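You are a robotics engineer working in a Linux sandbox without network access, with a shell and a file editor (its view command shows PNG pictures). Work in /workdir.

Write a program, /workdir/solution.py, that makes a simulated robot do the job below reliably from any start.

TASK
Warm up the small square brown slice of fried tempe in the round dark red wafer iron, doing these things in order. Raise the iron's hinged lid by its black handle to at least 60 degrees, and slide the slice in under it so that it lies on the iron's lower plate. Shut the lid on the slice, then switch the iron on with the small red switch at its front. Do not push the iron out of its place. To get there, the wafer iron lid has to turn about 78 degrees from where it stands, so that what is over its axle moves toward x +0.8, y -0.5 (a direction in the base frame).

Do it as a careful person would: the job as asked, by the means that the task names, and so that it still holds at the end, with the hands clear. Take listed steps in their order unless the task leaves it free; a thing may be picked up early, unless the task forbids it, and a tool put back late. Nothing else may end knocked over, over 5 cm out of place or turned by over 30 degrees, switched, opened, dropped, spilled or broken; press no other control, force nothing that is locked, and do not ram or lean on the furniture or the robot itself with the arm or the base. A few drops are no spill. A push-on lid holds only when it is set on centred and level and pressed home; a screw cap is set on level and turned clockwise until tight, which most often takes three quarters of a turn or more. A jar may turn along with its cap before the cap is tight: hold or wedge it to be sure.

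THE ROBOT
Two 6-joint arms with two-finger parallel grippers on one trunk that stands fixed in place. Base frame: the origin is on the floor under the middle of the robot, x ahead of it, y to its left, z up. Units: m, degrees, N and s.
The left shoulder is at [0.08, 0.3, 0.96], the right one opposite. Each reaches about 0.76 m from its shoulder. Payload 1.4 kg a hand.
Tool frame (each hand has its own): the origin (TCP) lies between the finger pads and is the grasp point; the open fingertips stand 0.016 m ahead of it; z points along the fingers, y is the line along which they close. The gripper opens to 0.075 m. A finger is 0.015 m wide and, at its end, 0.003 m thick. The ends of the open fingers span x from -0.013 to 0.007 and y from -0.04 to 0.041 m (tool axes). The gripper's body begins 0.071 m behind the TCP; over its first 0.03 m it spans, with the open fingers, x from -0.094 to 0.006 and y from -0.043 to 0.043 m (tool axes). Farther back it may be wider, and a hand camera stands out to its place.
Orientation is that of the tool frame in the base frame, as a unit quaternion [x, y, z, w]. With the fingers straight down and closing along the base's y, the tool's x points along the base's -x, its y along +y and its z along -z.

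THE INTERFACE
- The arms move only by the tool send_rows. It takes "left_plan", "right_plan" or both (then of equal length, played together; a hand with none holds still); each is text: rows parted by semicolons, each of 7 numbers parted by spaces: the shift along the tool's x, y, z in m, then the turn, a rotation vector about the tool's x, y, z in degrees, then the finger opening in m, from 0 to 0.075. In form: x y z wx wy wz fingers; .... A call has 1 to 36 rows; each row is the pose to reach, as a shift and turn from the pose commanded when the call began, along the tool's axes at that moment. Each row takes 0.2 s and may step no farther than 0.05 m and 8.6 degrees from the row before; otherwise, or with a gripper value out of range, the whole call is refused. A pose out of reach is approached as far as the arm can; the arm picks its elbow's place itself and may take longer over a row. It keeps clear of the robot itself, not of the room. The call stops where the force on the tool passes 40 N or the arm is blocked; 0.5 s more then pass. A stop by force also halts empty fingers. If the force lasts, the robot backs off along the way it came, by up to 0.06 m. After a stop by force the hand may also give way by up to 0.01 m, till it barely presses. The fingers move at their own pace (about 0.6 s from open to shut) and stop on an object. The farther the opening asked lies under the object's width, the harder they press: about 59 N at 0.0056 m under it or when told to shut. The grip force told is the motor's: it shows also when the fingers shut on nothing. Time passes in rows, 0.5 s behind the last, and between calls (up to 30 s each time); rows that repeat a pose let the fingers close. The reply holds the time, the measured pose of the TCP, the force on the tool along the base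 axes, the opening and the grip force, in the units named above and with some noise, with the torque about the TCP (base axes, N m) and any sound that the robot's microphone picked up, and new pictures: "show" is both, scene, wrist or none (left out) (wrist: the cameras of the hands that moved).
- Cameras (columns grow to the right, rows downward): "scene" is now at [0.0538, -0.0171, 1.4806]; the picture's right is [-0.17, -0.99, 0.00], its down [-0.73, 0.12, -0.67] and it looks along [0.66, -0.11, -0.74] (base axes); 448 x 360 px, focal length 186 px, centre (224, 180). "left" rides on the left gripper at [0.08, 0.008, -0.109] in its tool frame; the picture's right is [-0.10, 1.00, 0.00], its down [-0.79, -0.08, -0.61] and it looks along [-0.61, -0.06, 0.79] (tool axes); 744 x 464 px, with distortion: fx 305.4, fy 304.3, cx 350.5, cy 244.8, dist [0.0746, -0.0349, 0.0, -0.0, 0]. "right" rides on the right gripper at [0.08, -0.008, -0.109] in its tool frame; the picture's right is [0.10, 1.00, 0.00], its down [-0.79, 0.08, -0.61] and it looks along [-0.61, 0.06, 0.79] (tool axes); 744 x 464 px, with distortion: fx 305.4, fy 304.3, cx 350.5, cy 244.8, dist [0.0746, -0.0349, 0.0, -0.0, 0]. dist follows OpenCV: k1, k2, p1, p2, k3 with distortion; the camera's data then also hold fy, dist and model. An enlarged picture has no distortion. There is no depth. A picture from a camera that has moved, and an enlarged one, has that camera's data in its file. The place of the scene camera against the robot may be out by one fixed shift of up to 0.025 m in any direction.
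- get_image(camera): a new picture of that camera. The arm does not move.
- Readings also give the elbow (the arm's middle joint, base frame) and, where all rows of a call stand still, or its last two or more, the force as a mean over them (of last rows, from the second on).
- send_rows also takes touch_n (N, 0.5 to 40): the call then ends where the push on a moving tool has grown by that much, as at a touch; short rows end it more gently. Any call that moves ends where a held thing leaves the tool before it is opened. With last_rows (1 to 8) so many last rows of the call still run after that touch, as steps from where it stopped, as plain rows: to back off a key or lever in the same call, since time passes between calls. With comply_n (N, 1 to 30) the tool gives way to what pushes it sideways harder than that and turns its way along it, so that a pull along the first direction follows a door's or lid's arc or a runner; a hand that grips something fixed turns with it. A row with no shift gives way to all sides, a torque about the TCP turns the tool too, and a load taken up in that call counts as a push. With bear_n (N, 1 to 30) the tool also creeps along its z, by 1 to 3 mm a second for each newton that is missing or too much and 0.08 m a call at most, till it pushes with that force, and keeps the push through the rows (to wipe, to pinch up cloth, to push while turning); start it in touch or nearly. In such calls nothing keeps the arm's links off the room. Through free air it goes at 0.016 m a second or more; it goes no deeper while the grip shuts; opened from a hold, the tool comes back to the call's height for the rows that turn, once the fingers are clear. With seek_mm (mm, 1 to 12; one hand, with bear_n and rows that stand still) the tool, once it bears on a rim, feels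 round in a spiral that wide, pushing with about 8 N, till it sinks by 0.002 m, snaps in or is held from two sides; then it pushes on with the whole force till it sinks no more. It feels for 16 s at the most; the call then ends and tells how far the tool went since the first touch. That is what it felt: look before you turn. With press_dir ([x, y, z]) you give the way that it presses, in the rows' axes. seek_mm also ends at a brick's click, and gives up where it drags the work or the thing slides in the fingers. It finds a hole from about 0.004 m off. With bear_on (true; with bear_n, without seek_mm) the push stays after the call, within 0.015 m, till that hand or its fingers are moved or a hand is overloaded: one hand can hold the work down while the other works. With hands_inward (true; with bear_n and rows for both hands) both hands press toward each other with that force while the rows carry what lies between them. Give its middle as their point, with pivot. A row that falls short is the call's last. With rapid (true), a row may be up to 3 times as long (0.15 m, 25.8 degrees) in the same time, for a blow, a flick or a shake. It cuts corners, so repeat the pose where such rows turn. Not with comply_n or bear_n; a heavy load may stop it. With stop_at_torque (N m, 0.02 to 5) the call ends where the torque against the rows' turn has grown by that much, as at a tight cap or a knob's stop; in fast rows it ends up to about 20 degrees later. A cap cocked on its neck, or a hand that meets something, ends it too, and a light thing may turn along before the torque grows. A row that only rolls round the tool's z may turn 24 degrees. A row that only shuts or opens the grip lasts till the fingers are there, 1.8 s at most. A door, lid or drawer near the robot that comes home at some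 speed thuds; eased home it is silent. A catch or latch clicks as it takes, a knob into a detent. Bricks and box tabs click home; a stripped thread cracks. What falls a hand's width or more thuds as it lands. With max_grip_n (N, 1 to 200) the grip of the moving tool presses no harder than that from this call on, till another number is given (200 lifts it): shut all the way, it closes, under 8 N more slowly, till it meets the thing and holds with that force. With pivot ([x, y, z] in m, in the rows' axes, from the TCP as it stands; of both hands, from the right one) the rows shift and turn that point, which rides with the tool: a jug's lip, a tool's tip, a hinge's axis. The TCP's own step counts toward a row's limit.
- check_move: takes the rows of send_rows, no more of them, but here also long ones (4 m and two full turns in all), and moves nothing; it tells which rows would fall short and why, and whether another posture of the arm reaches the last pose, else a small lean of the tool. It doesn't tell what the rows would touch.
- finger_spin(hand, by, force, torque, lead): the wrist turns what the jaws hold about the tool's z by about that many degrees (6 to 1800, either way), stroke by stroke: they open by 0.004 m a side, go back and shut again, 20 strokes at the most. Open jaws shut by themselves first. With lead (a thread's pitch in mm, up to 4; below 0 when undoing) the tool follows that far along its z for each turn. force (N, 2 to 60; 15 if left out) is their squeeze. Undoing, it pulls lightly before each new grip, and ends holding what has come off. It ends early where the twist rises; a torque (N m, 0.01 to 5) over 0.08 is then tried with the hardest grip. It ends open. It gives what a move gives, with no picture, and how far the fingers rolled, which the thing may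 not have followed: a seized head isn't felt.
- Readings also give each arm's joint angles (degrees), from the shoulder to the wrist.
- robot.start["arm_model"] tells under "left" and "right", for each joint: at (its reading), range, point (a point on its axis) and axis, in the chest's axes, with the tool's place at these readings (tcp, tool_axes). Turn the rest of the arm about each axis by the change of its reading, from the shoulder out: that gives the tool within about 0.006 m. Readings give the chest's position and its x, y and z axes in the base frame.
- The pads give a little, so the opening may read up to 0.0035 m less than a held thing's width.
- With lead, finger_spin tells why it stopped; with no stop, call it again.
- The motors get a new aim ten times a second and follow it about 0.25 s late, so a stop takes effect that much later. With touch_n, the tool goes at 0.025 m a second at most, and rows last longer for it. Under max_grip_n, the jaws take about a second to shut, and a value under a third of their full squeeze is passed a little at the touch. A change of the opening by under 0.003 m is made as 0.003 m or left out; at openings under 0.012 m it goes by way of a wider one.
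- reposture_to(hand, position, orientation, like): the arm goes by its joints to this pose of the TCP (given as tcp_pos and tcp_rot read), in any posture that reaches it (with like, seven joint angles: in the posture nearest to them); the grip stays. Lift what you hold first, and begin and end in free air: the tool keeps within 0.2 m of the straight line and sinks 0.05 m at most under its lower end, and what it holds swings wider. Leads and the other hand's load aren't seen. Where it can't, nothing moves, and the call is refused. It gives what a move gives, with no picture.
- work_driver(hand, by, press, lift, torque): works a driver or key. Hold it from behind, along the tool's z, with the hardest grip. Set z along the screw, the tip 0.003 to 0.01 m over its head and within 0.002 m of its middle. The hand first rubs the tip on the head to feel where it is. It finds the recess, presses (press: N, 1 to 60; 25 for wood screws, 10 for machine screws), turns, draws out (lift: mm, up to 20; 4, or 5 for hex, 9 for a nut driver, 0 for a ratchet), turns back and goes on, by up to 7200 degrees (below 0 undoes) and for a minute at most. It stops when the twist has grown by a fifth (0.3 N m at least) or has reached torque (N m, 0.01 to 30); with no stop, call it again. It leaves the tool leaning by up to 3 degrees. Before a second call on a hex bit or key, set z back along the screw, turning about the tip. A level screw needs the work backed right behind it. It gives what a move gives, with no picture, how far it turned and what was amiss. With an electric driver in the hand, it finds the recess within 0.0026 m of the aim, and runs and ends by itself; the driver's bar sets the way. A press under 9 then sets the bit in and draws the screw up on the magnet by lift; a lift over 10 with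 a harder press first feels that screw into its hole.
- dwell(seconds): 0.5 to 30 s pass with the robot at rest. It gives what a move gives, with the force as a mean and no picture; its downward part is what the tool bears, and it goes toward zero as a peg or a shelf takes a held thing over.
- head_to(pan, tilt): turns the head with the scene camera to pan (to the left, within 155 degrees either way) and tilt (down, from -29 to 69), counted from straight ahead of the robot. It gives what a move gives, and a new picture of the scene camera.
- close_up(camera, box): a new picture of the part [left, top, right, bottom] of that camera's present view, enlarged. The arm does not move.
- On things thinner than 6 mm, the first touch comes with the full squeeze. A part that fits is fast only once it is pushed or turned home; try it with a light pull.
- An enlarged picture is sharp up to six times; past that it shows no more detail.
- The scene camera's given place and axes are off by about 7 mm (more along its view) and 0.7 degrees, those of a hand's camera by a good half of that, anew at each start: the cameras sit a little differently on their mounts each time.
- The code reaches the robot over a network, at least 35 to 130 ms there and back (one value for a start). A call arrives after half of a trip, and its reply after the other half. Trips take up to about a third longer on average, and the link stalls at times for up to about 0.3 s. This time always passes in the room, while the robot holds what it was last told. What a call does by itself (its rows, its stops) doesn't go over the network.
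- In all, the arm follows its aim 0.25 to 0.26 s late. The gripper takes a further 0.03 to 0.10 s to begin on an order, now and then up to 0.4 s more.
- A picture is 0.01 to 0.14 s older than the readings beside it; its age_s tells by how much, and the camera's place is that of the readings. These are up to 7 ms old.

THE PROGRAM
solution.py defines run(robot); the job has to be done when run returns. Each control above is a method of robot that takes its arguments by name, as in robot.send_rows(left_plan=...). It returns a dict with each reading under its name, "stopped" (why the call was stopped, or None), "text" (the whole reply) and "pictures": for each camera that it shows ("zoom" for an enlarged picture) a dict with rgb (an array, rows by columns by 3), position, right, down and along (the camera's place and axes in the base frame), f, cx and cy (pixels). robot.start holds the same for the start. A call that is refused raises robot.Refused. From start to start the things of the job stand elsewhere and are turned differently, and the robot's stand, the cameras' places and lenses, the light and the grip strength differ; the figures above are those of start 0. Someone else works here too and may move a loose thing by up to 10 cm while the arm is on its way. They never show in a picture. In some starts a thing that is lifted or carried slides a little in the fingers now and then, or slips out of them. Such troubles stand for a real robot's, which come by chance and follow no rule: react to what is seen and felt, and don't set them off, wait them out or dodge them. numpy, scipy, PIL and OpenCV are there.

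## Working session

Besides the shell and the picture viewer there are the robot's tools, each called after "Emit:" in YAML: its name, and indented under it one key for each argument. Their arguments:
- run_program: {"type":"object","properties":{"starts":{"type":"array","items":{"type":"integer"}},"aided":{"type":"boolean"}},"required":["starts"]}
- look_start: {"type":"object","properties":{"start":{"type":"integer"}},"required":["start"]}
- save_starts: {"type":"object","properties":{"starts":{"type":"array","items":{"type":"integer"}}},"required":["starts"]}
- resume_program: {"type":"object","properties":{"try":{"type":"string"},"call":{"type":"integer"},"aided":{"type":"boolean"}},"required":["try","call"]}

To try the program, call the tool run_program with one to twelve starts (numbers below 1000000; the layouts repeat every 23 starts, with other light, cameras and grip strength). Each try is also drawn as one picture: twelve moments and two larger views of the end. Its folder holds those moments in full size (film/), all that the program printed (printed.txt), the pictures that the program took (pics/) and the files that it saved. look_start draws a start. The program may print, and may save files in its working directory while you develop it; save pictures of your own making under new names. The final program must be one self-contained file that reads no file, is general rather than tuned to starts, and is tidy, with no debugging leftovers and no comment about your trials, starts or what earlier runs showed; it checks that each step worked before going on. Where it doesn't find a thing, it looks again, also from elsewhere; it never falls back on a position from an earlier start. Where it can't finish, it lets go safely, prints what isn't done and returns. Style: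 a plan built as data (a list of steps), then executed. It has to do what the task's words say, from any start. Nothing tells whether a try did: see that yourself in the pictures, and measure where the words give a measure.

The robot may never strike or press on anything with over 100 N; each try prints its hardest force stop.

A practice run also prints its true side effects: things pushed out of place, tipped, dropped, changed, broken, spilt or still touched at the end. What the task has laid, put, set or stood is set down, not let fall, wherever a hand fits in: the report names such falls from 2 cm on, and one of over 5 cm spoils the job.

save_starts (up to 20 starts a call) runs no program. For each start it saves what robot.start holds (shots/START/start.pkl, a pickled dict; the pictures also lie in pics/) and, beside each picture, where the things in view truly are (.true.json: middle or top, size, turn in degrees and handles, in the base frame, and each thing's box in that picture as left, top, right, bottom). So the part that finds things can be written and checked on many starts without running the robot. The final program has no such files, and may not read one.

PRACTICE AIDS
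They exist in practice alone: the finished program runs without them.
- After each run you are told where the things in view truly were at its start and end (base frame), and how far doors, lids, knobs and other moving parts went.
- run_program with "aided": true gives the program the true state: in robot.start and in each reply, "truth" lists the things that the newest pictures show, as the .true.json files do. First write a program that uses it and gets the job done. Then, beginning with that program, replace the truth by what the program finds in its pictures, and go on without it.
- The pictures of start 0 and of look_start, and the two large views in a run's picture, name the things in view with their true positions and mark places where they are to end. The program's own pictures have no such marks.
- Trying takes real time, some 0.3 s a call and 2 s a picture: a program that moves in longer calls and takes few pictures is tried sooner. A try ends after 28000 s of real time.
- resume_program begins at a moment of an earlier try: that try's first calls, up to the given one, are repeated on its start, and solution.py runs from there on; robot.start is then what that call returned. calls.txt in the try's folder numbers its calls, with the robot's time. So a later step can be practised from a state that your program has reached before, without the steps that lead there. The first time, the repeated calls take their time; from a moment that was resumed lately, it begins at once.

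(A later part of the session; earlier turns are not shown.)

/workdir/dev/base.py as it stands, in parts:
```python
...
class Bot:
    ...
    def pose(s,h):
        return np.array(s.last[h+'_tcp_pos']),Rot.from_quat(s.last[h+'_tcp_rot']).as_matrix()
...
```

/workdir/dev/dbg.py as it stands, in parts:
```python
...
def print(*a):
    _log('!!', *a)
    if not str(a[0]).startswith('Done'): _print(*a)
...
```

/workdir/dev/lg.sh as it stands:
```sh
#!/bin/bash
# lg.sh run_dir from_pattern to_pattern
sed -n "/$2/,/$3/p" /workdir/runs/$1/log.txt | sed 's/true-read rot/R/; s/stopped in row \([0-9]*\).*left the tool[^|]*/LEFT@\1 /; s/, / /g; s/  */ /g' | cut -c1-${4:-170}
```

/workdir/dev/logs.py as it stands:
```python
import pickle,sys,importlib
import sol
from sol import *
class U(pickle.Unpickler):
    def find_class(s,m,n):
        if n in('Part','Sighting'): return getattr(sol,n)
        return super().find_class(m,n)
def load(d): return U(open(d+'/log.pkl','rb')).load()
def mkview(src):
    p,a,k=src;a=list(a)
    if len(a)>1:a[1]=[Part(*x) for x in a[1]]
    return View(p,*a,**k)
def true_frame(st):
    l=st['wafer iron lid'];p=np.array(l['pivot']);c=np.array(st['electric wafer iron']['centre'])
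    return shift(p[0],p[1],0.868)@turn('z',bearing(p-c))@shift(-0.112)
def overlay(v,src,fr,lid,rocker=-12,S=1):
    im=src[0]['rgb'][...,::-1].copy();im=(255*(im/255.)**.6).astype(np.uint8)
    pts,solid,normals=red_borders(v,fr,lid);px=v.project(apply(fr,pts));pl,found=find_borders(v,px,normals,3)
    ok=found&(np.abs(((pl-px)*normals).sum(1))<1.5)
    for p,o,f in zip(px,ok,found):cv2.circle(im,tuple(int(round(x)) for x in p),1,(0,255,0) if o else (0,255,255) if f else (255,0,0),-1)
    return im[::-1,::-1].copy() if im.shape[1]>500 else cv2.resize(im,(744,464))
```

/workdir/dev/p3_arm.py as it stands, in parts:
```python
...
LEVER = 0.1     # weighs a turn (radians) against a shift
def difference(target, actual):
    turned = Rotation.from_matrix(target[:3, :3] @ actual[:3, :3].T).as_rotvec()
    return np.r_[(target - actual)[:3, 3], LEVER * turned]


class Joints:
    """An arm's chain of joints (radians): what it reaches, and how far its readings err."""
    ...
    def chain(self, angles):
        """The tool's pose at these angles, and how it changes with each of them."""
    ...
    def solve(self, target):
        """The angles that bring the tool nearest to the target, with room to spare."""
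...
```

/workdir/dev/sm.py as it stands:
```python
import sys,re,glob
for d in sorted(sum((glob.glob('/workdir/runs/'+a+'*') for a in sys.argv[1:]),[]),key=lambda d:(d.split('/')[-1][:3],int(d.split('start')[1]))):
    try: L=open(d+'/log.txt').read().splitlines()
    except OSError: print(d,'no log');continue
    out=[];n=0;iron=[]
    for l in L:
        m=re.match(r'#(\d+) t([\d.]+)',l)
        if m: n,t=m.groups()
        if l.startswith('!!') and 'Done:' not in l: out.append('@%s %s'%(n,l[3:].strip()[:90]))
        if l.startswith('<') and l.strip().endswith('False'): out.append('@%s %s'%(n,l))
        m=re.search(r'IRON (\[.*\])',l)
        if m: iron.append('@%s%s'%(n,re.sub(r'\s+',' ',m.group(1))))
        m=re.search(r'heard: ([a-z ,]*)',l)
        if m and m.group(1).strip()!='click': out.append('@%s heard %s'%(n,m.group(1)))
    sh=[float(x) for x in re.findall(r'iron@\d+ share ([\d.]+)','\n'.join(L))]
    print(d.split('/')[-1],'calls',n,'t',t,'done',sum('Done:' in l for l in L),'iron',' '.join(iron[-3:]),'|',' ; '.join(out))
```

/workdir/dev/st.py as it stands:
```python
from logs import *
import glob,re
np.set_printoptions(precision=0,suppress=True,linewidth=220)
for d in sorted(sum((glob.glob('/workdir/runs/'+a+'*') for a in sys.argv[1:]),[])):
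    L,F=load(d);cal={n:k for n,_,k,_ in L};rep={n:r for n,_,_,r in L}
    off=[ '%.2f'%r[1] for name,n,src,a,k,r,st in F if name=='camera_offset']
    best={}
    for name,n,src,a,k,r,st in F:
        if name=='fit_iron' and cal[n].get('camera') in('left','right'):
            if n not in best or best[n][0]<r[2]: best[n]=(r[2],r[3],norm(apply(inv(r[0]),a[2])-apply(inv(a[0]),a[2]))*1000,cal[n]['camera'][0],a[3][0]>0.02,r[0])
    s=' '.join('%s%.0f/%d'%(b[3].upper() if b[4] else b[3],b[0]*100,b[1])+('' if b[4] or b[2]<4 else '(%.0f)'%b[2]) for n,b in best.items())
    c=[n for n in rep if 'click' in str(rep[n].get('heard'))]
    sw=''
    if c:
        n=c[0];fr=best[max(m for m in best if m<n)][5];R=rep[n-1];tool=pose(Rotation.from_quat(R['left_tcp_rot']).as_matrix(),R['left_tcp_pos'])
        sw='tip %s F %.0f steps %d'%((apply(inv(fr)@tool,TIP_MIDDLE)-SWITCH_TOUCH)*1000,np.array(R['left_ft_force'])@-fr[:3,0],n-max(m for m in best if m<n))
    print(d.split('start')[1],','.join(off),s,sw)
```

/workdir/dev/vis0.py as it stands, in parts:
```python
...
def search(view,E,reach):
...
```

Emit:
run_program:
  starts: [121,119,136,106,117,120]
  aided: true

```text
start 121: the program ran to its end; ended at 137 s after 82 calls; force stops 0; side effects: none; picture: runs/017_start121/film.png
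truly, at the start (base frame, m): wafer iron lid middle [0.528, -0.125, 0.952], turned to -0.0 degrees (shut 0.0, open 100.0); fried tempe slice middle [0.511, 0.067, 0.874], turned -68.0 degrees; wafer iron switch middle [0.426, -0.045, 0.897], turned to -12.0 degrees (shut -12.0, open 12.0); sauce bowl middle [0.504, 0.383, 0.897], turned -89.0 degrees; batter jug middle [0.505, -0.416, 0.918], turned -149.0 degrees; enamel milk cup middle [0.483, 0.505, 0.906], turned -89.0 degrees; electric wafer iron middle [0.532, -0.127, 0.901], turned -119.0 degrees
truly, at the end (base frame, m): wafer iron lid middle [0.528, -0.124, 0.952], turned to 0.1 degrees (shut 0.0, open 100.0); wafer iron switch middle [0.427, -0.043, 0.899], turned to 12.0 degrees (shut -12.0, open 12.0); sauce bowl middle [0.504, 0.383, 0.897], turned -89.0 degrees; batter jug middle [0.505, -0.416, 0.918], turned -149.0 degrees; electric wafer iron middle [0.532, -0.126, 0.901], turned -120.0 degrees; peanut mill crank middle [0.747, 0.125, 0.989], turned to 0.0 degrees (shut 0.0, open 360.0); electric wafer iron cord middle [0.798, -0.294, 0.964]
truly, parts that move: wafer iron lid turns from 0 (shut) to 100 (open) degrees: -0 at the start, -0 to 76.1 on the way, 0.1 at the end; wafer iron switch turns from -12 (shut) to 12 (open) degrees: -12 at the start, -12 to 12 on the way, 12 at the end; peanut mill crank turns from 0 (shut) to 360 (open) degrees: 0 at the start, 0 to 0 on the way, 0 at the end

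start 119: the program ran to its end; ended at 127 s after 81 calls; force stops 0; side effects: none; picture: runs/017_start119/film.png
truly, at the start (base frame, m): wafer iron lid middle [0.549, -0.057, 0.952], turned to -0.0 degrees (shut 0.0, open 100.0); fried tempe slice middle [0.535, 0.158, 0.874], turned 90.0 degrees; wafer iron switch middle [0.457, 0.035, 0.897], turned to -12.0 degrees (shut -12.0, open 12.0); batter jug middle [0.49, -0.343, 0.918], turned -156.0 degrees; sauce bowl middle [0.589, 0.45, 0.897], turned -96.0 degrees; enamel milk cup middle [0.583, 0.573, 0.906], turned -96.0 degrees; electric wafer iron middle [0.553, -0.06, 0.901], turned -126.0 degrees; utensil top drawer middle [0.558, -0.548, 0.678], slid to 0.0 (shut 0.0, open 0.384); blender speed dial middle [0.543, -0.642, 0.953], turned to 0.0 degrees (shut 0.0, open 120.0); peanut mill crank middle [0.798, 0.163, 0.989], turned to 0.0 degrees (shut 0.0, open 360.0); tray cupboard left door middle [0.469, 0.292, 0.442], turned to 0.0 degrees (shut 0.0, open 110.0)
truly, at the end (base frame, m): wafer iron lid middle [0.548, -0.057, 0.952], turned to 0.1 degrees (shut 0.0, open 100.0); wafer iron switch middle [0.457, 0.035, 0.899], turned to 12.0 degrees (shut -12.0, open 12.0); batter jug middle [0.49, -0.343, 0.918], turned -156.0 degrees; sauce bowl middle [0.589, 0.45, 0.897], turned -96.0 degrees; electric wafer iron middle [0.552, -0.06, 0.901], turned -126.0 degrees; enamel milk cup middle [0.583, 0.573, 0.906], turned -96.0 degrees; blender speed dial middle [0.543, -0.642, 0.953], turned to 0.0 degrees (shut 0.0, open 120.0)
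truly, parts that move: wafer iron lid turns from 0 (shut) to 100 (open) degrees: -0 at the start, -0 to 77.4 on the way, 0.1 at the end; wafer iron switch turns from -12 (shut) to 12 (open) degrees: -12 at the start, -12 to 12 on the way, 12 at the end; utensil top drawer slides from 0 (shut) to 384 (open) mm: 0 at the start, 0 to 0 on the way, 0 at the end; blender speed dial turns from 0 (shut) to 120 (open) degrees: 0 at the start, 0 to 0 on the way, 0 at the end; peanut mill crank turns from 0 (shut) to 360 (open) degrees: 0 at the start, 0 to 0 on the way, 0 at the end; tray cupboard left door turns from 0 (shut) to 110 (open) degrees: 0 at the start, 0 to 0 on the way, 0 at the end

start 136: the program ran to its end; ended at 131 s after 85 calls; force stops 0; side effects: none; picture: runs/017_start136/film.png
truly, at the start (base frame, m): wafer iron lid middle [0.536, -0.095, 0.952], turned to -0.0 degrees (shut 0.0, open 100.0); fried tempe slice middle [0.481, 0.137, 0.874], turned 91.0 degrees; wafer iron switch middle [0.432, -0.018, 0.897], turned to -12.0 degrees (shut -12.0, open 12.0); sauce bowl middle [0.499, 0.412, 0.897], turned -88.0 degrees; batter jug middle [0.521, -0.387, 0.918], turned -148.0 degrees; enamel milk cup middle [0.474, 0.533, 0.906], turned -88.0 degrees; electric wafer iron middle [0.54, -0.097, 0.901], turned -118.0 degrees
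truly, at the end (base frame, m): wafer iron lid middle [0.536, -0.095, 0.952], turned to 0.1 degrees (shut 0.0, open 100.0); wafer iron switch middle [0.432, -0.017, 0.899], turned to 12.0 degrees (shut -12.0, open 12.0); batter jug middle [0.521, -0.387, 0.918], turned -148.0 degrees; sauce bowl middle [0.499, 0.412, 0.897], turned -88.0 degrees; enamel milk cup middle [0.474, 0.533, 0.906], turned -88.0 degrees; electric wafer iron middle [0.54, -0.097, 0.901], turned -118.0 degrees; peanut mill crank middle [0.749, 0.161, 0.989], turned to 0.0 degrees (shut 0.0, open 360.0)
truly, parts that move: wafer iron lid turns from 0 (shut) to 100 (open) degrees: -0 at the start, -0 to 76.6 on the way, 0.1 at the end; wafer iron switch turns from -12 (shut) to 12 (open) degrees: -12 at the start, -12 to 12 on the way, 12 at the end; peanut mill crank turns from 0 (shut) to 360 (open) degrees: 0 at the start, 0 to 0 on the way, 0 at the end; blender speed dial turns from 0 (shut) to 120 (open) degrees: 0 at the start, 0 to 0 on the way, 0 at the end

start 106: the program ran to its end; ended at 157 s after 103 calls; force stops 0; side effects: none; picture: runs/017_start106/film.png
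truly, at the start (base frame, m): wafer iron lid middle [0.559, -0.039, 0.952], turned to -0.0 degrees (shut 0.0, open 100.0); fried tempe slice middle [0.551, 0.162, 0.874], turned 1.0 degrees; wafer iron switch middle [0.459, 0.044, 0.897], turned to -12.0 degrees (shut -12.0, open 12.0); sauce bowl middle [0.547, 0.47, 0.897], turned -91.0 degrees; batter jug middle [0.53, -0.329, 0.918], turned -151.0 degrees; enamel milk cup middle [0.528, 0.592, 0.906], turned -91.0 degrees; electric wafer iron middle [0.563, -0.041, 0.901], turned -121.0 degrees; peanut mill crank middle [0.784, 0.207, 0.989], turned to 0.0 degrees (shut 0.0, open 360.0); utensil top drawer middle [0.619, -0.526, 0.678], slid to 0.0 (shut 0.0, open 0.384); blender speed dial middle [0.613, -0.621, 0.953], turned to 0.0 degrees (shut 0.0, open 120.0); tray cupboard left door middle [0.444, 0.3, 0.442], turned to 0.0 degrees (shut 0.0, open 110.0)
truly, at the end (base frame, m): wafer iron lid middle [0.56, -0.034, 0.952], turned to 0.0 degrees (shut 0.0, open 100.0); wafer iron switch middle [0.465, 0.055, 0.899], turned to 12.0 degrees (shut -12.0, open 12.0); batter jug middle [0.53, -0.329, 0.918], turned -151.0 degrees; sauce bowl middle [0.547, 0.47, 0.897], turned -91.0 degrees; electric wafer iron middle [0.563, -0.037, 0.901], turned -124.0 degrees; blender speed dial middle [0.613, -0.621, 0.953], turned to 0.0 degrees (shut 0.0, open 120.0); peanut mill crank middle [0.784, 0.207, 0.989], turned to 0.0 degrees (shut 0.0, open 360.0)
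truly, parts that move: wafer iron lid turns from 0 (shut) to 100 (open) degrees: -0 at the start, -0 to 75.7 on the way, 0 at the end; wafer iron switch turns from -12 (shut) to 12 (open) degrees: -12 at the start, -12 to 12 on the way, 12 at the end; peanut mill crank turns from 0 (shut) to 360 (open) degrees: 0 at the start, 0 to 0 on the way, 0 at the end; utensil top drawer slides from 0 (shut) to 384 (open) mm: 0 at the start, 0 to 0 on the way, 0 at the end; blender speed dial turns from 0 (shut) to 120 (open) degrees: 0 at the start, 0 to 0 on the way, 0 at the end; tray cupboard left door turns from 0 (shut) to 110 (open) degrees: 0 at the start, 0 to 0 on the way, 0 at the end
  the slice is no longer where it was
  the right arm fell short: out of reach
  the right arm fell short: out of reach

start 117: the program ran to its end; ended at 295 s after 184 calls; force stops 0; side effects: none; picture: runs/017_start117/film.png
truly, at the start (base frame, m): wafer iron lid middle [0.558, -0.043, 0.952], turned to -0.0 degrees (shut 0.0, open 100.0); fried tempe slice middle [0.523, 0.187, 0.874], turned 176.0 degrees; wafer iron switch middle [0.458, 0.039, 0.897], turned to -12.0 degrees (shut -12.0, open 12.0); sauce bowl middle [0.544, 0.466, 0.897], turned -90.0 degrees; batter jug middle [0.53, -0.333, 0.918], turned -150.0 degrees; enamel milk cup middle [0.525, 0.588, 0.906], turned -90.0 degrees; electric wafer iron middle [0.562, -0.045, 0.901], turned -120.0 degrees; peanut mill crank middle [0.783, 0.203, 0.989], turned to 0.0 degrees (shut 0.0, open 360.0); utensil top drawer middle [0.619, -0.53, 0.678], slid to 0.0 (shut 0.0, open 0.384); tray cupboard left door middle [0.442, 0.296, 0.442], turned to 0.0 degrees (shut 0.0, open 110.0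)
truly, at the end (base frame, m): wafer iron lid middle [0.565, -0.046, 0.952], turned to -0.0 degrees (shut 0.0, open 100.0); wafer iron switch middle [0.468, 0.041, 0.897], turned to -12.0 degrees (shut -12.0, open 12.0); batter jug middle [0.53, -0.333, 0.918], turned -150.0 degrees; electric wafer iron middle [0.569, -0.048, 0.901], turned -123.0 degrees; blender speed dial middle [0.614, -0.625, 0.953], turned to 0.0 degrees (shut 0.0, open 120.0); peanut mill crank middle [0.783, 0.203, 0.989], turned to 0.0 degrees (shut 0.0, open 360.0)
truly, parts that move: wafer iron lid turns from 0 (shut) to 100 (open) degrees: -0 at the start, -0 to 76.9 on the way, -0 at the end; wafer iron switch turns from -12 (shut) to 12 (open) degrees: -12 at the start, -12 to -10.8 on the way, -12 at the end; peanut mill crank turns from 0 (shut) to 360 (open) degrees: 0 at the start, 0 to 0 on the way, 0 at the end; utensil top drawer slides from 0 (shut) to 384 (open) mm: 0 at the start, 0 to 0 on the way, 0 at the end; tray cupboard left door turns from 0 (shut) to 110 (open) degrees: 0 at the start, 0 to 0 on the way, 0 at the end; blender speed dial turns from 0 (shut) to 120 (open) degrees: 0 at the start, 0 to 0 on the way, 0 at the end
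Not done: switch the iron on.

start 120: the program ran to its end; ended at 131 s after 78 calls; force stops 0; side effects: none; picture: runs/017_start120/film.png
truly, at the start (base frame, m): wafer iron lid middle [0.558, -0.094, 0.952], turned to -0.0 degrees (shut 0.0, open 100.0); fried tempe slice middle [0.501, 0.111, 0.874], turned -88.0 degrees; wafer iron switch middle [0.452, -0.02, 0.897], turned to -12.0 degrees (shut -12.0, open 12.0); batter jug middle [0.553, -0.385, 0.918], turned -146.0 degrees; sauce bowl middle [0.505, 0.412, 0.897], turned -86.0 degrees; electric wafer iron middle [0.563, -0.096, 0.901], turned -116.0 degrees; enamel milk cup middle [0.477, 0.532, 0.906], turned -86.0 degrees; utensil top drawer middle [0.657, -0.574, 0.678], slid to 0.0 (shut 0.0, open 0.384)
truly, at the end (base frame, m): wafer iron lid middle [0.558, -0.093, 0.952], turned to 0.1 degrees (shut 0.0, open 100.0); wafer iron switch middle [0.452, -0.019, 0.899], turned to 12.0 degrees (shut -12.0, open 12.0); sauce bowl middle [0.505, 0.412, 0.897], turned -86.0 degrees; batter jug middle [0.553, -0.385, 0.918], turned -146.0 degrees; enamel milk cup middle [0.477, 0.532, 0.906], turned -86.0 degrees; electric wafer iron middle [0.563, -0.096, 0.901], turned -116.0 degrees; peanut mill crank middle [0.763, 0.169, 0.989], turned to 0.0 degrees (shut 0.0, open 360.0)
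truly, parts that move: wafer iron lid turns from 0 (shut) to 100 (open) degrees: -0 at the start, -0 to 76.9 on the way, 0.1 at the end; wafer iron switch turns from -12 (shut) to 12 (open) degrees: -12 at the start, -12 to 12 on the way, 12 at the end; utensil top drawer slides from 0 (shut) to 384 (open) mm: 0 at the start, 0 to 0 on the way, 0 at the end; peanut mill crank turns from 0 (shut) to 360 (open) degrees: 0 at the start, 0 to 0 on the way, 0 at the end
```

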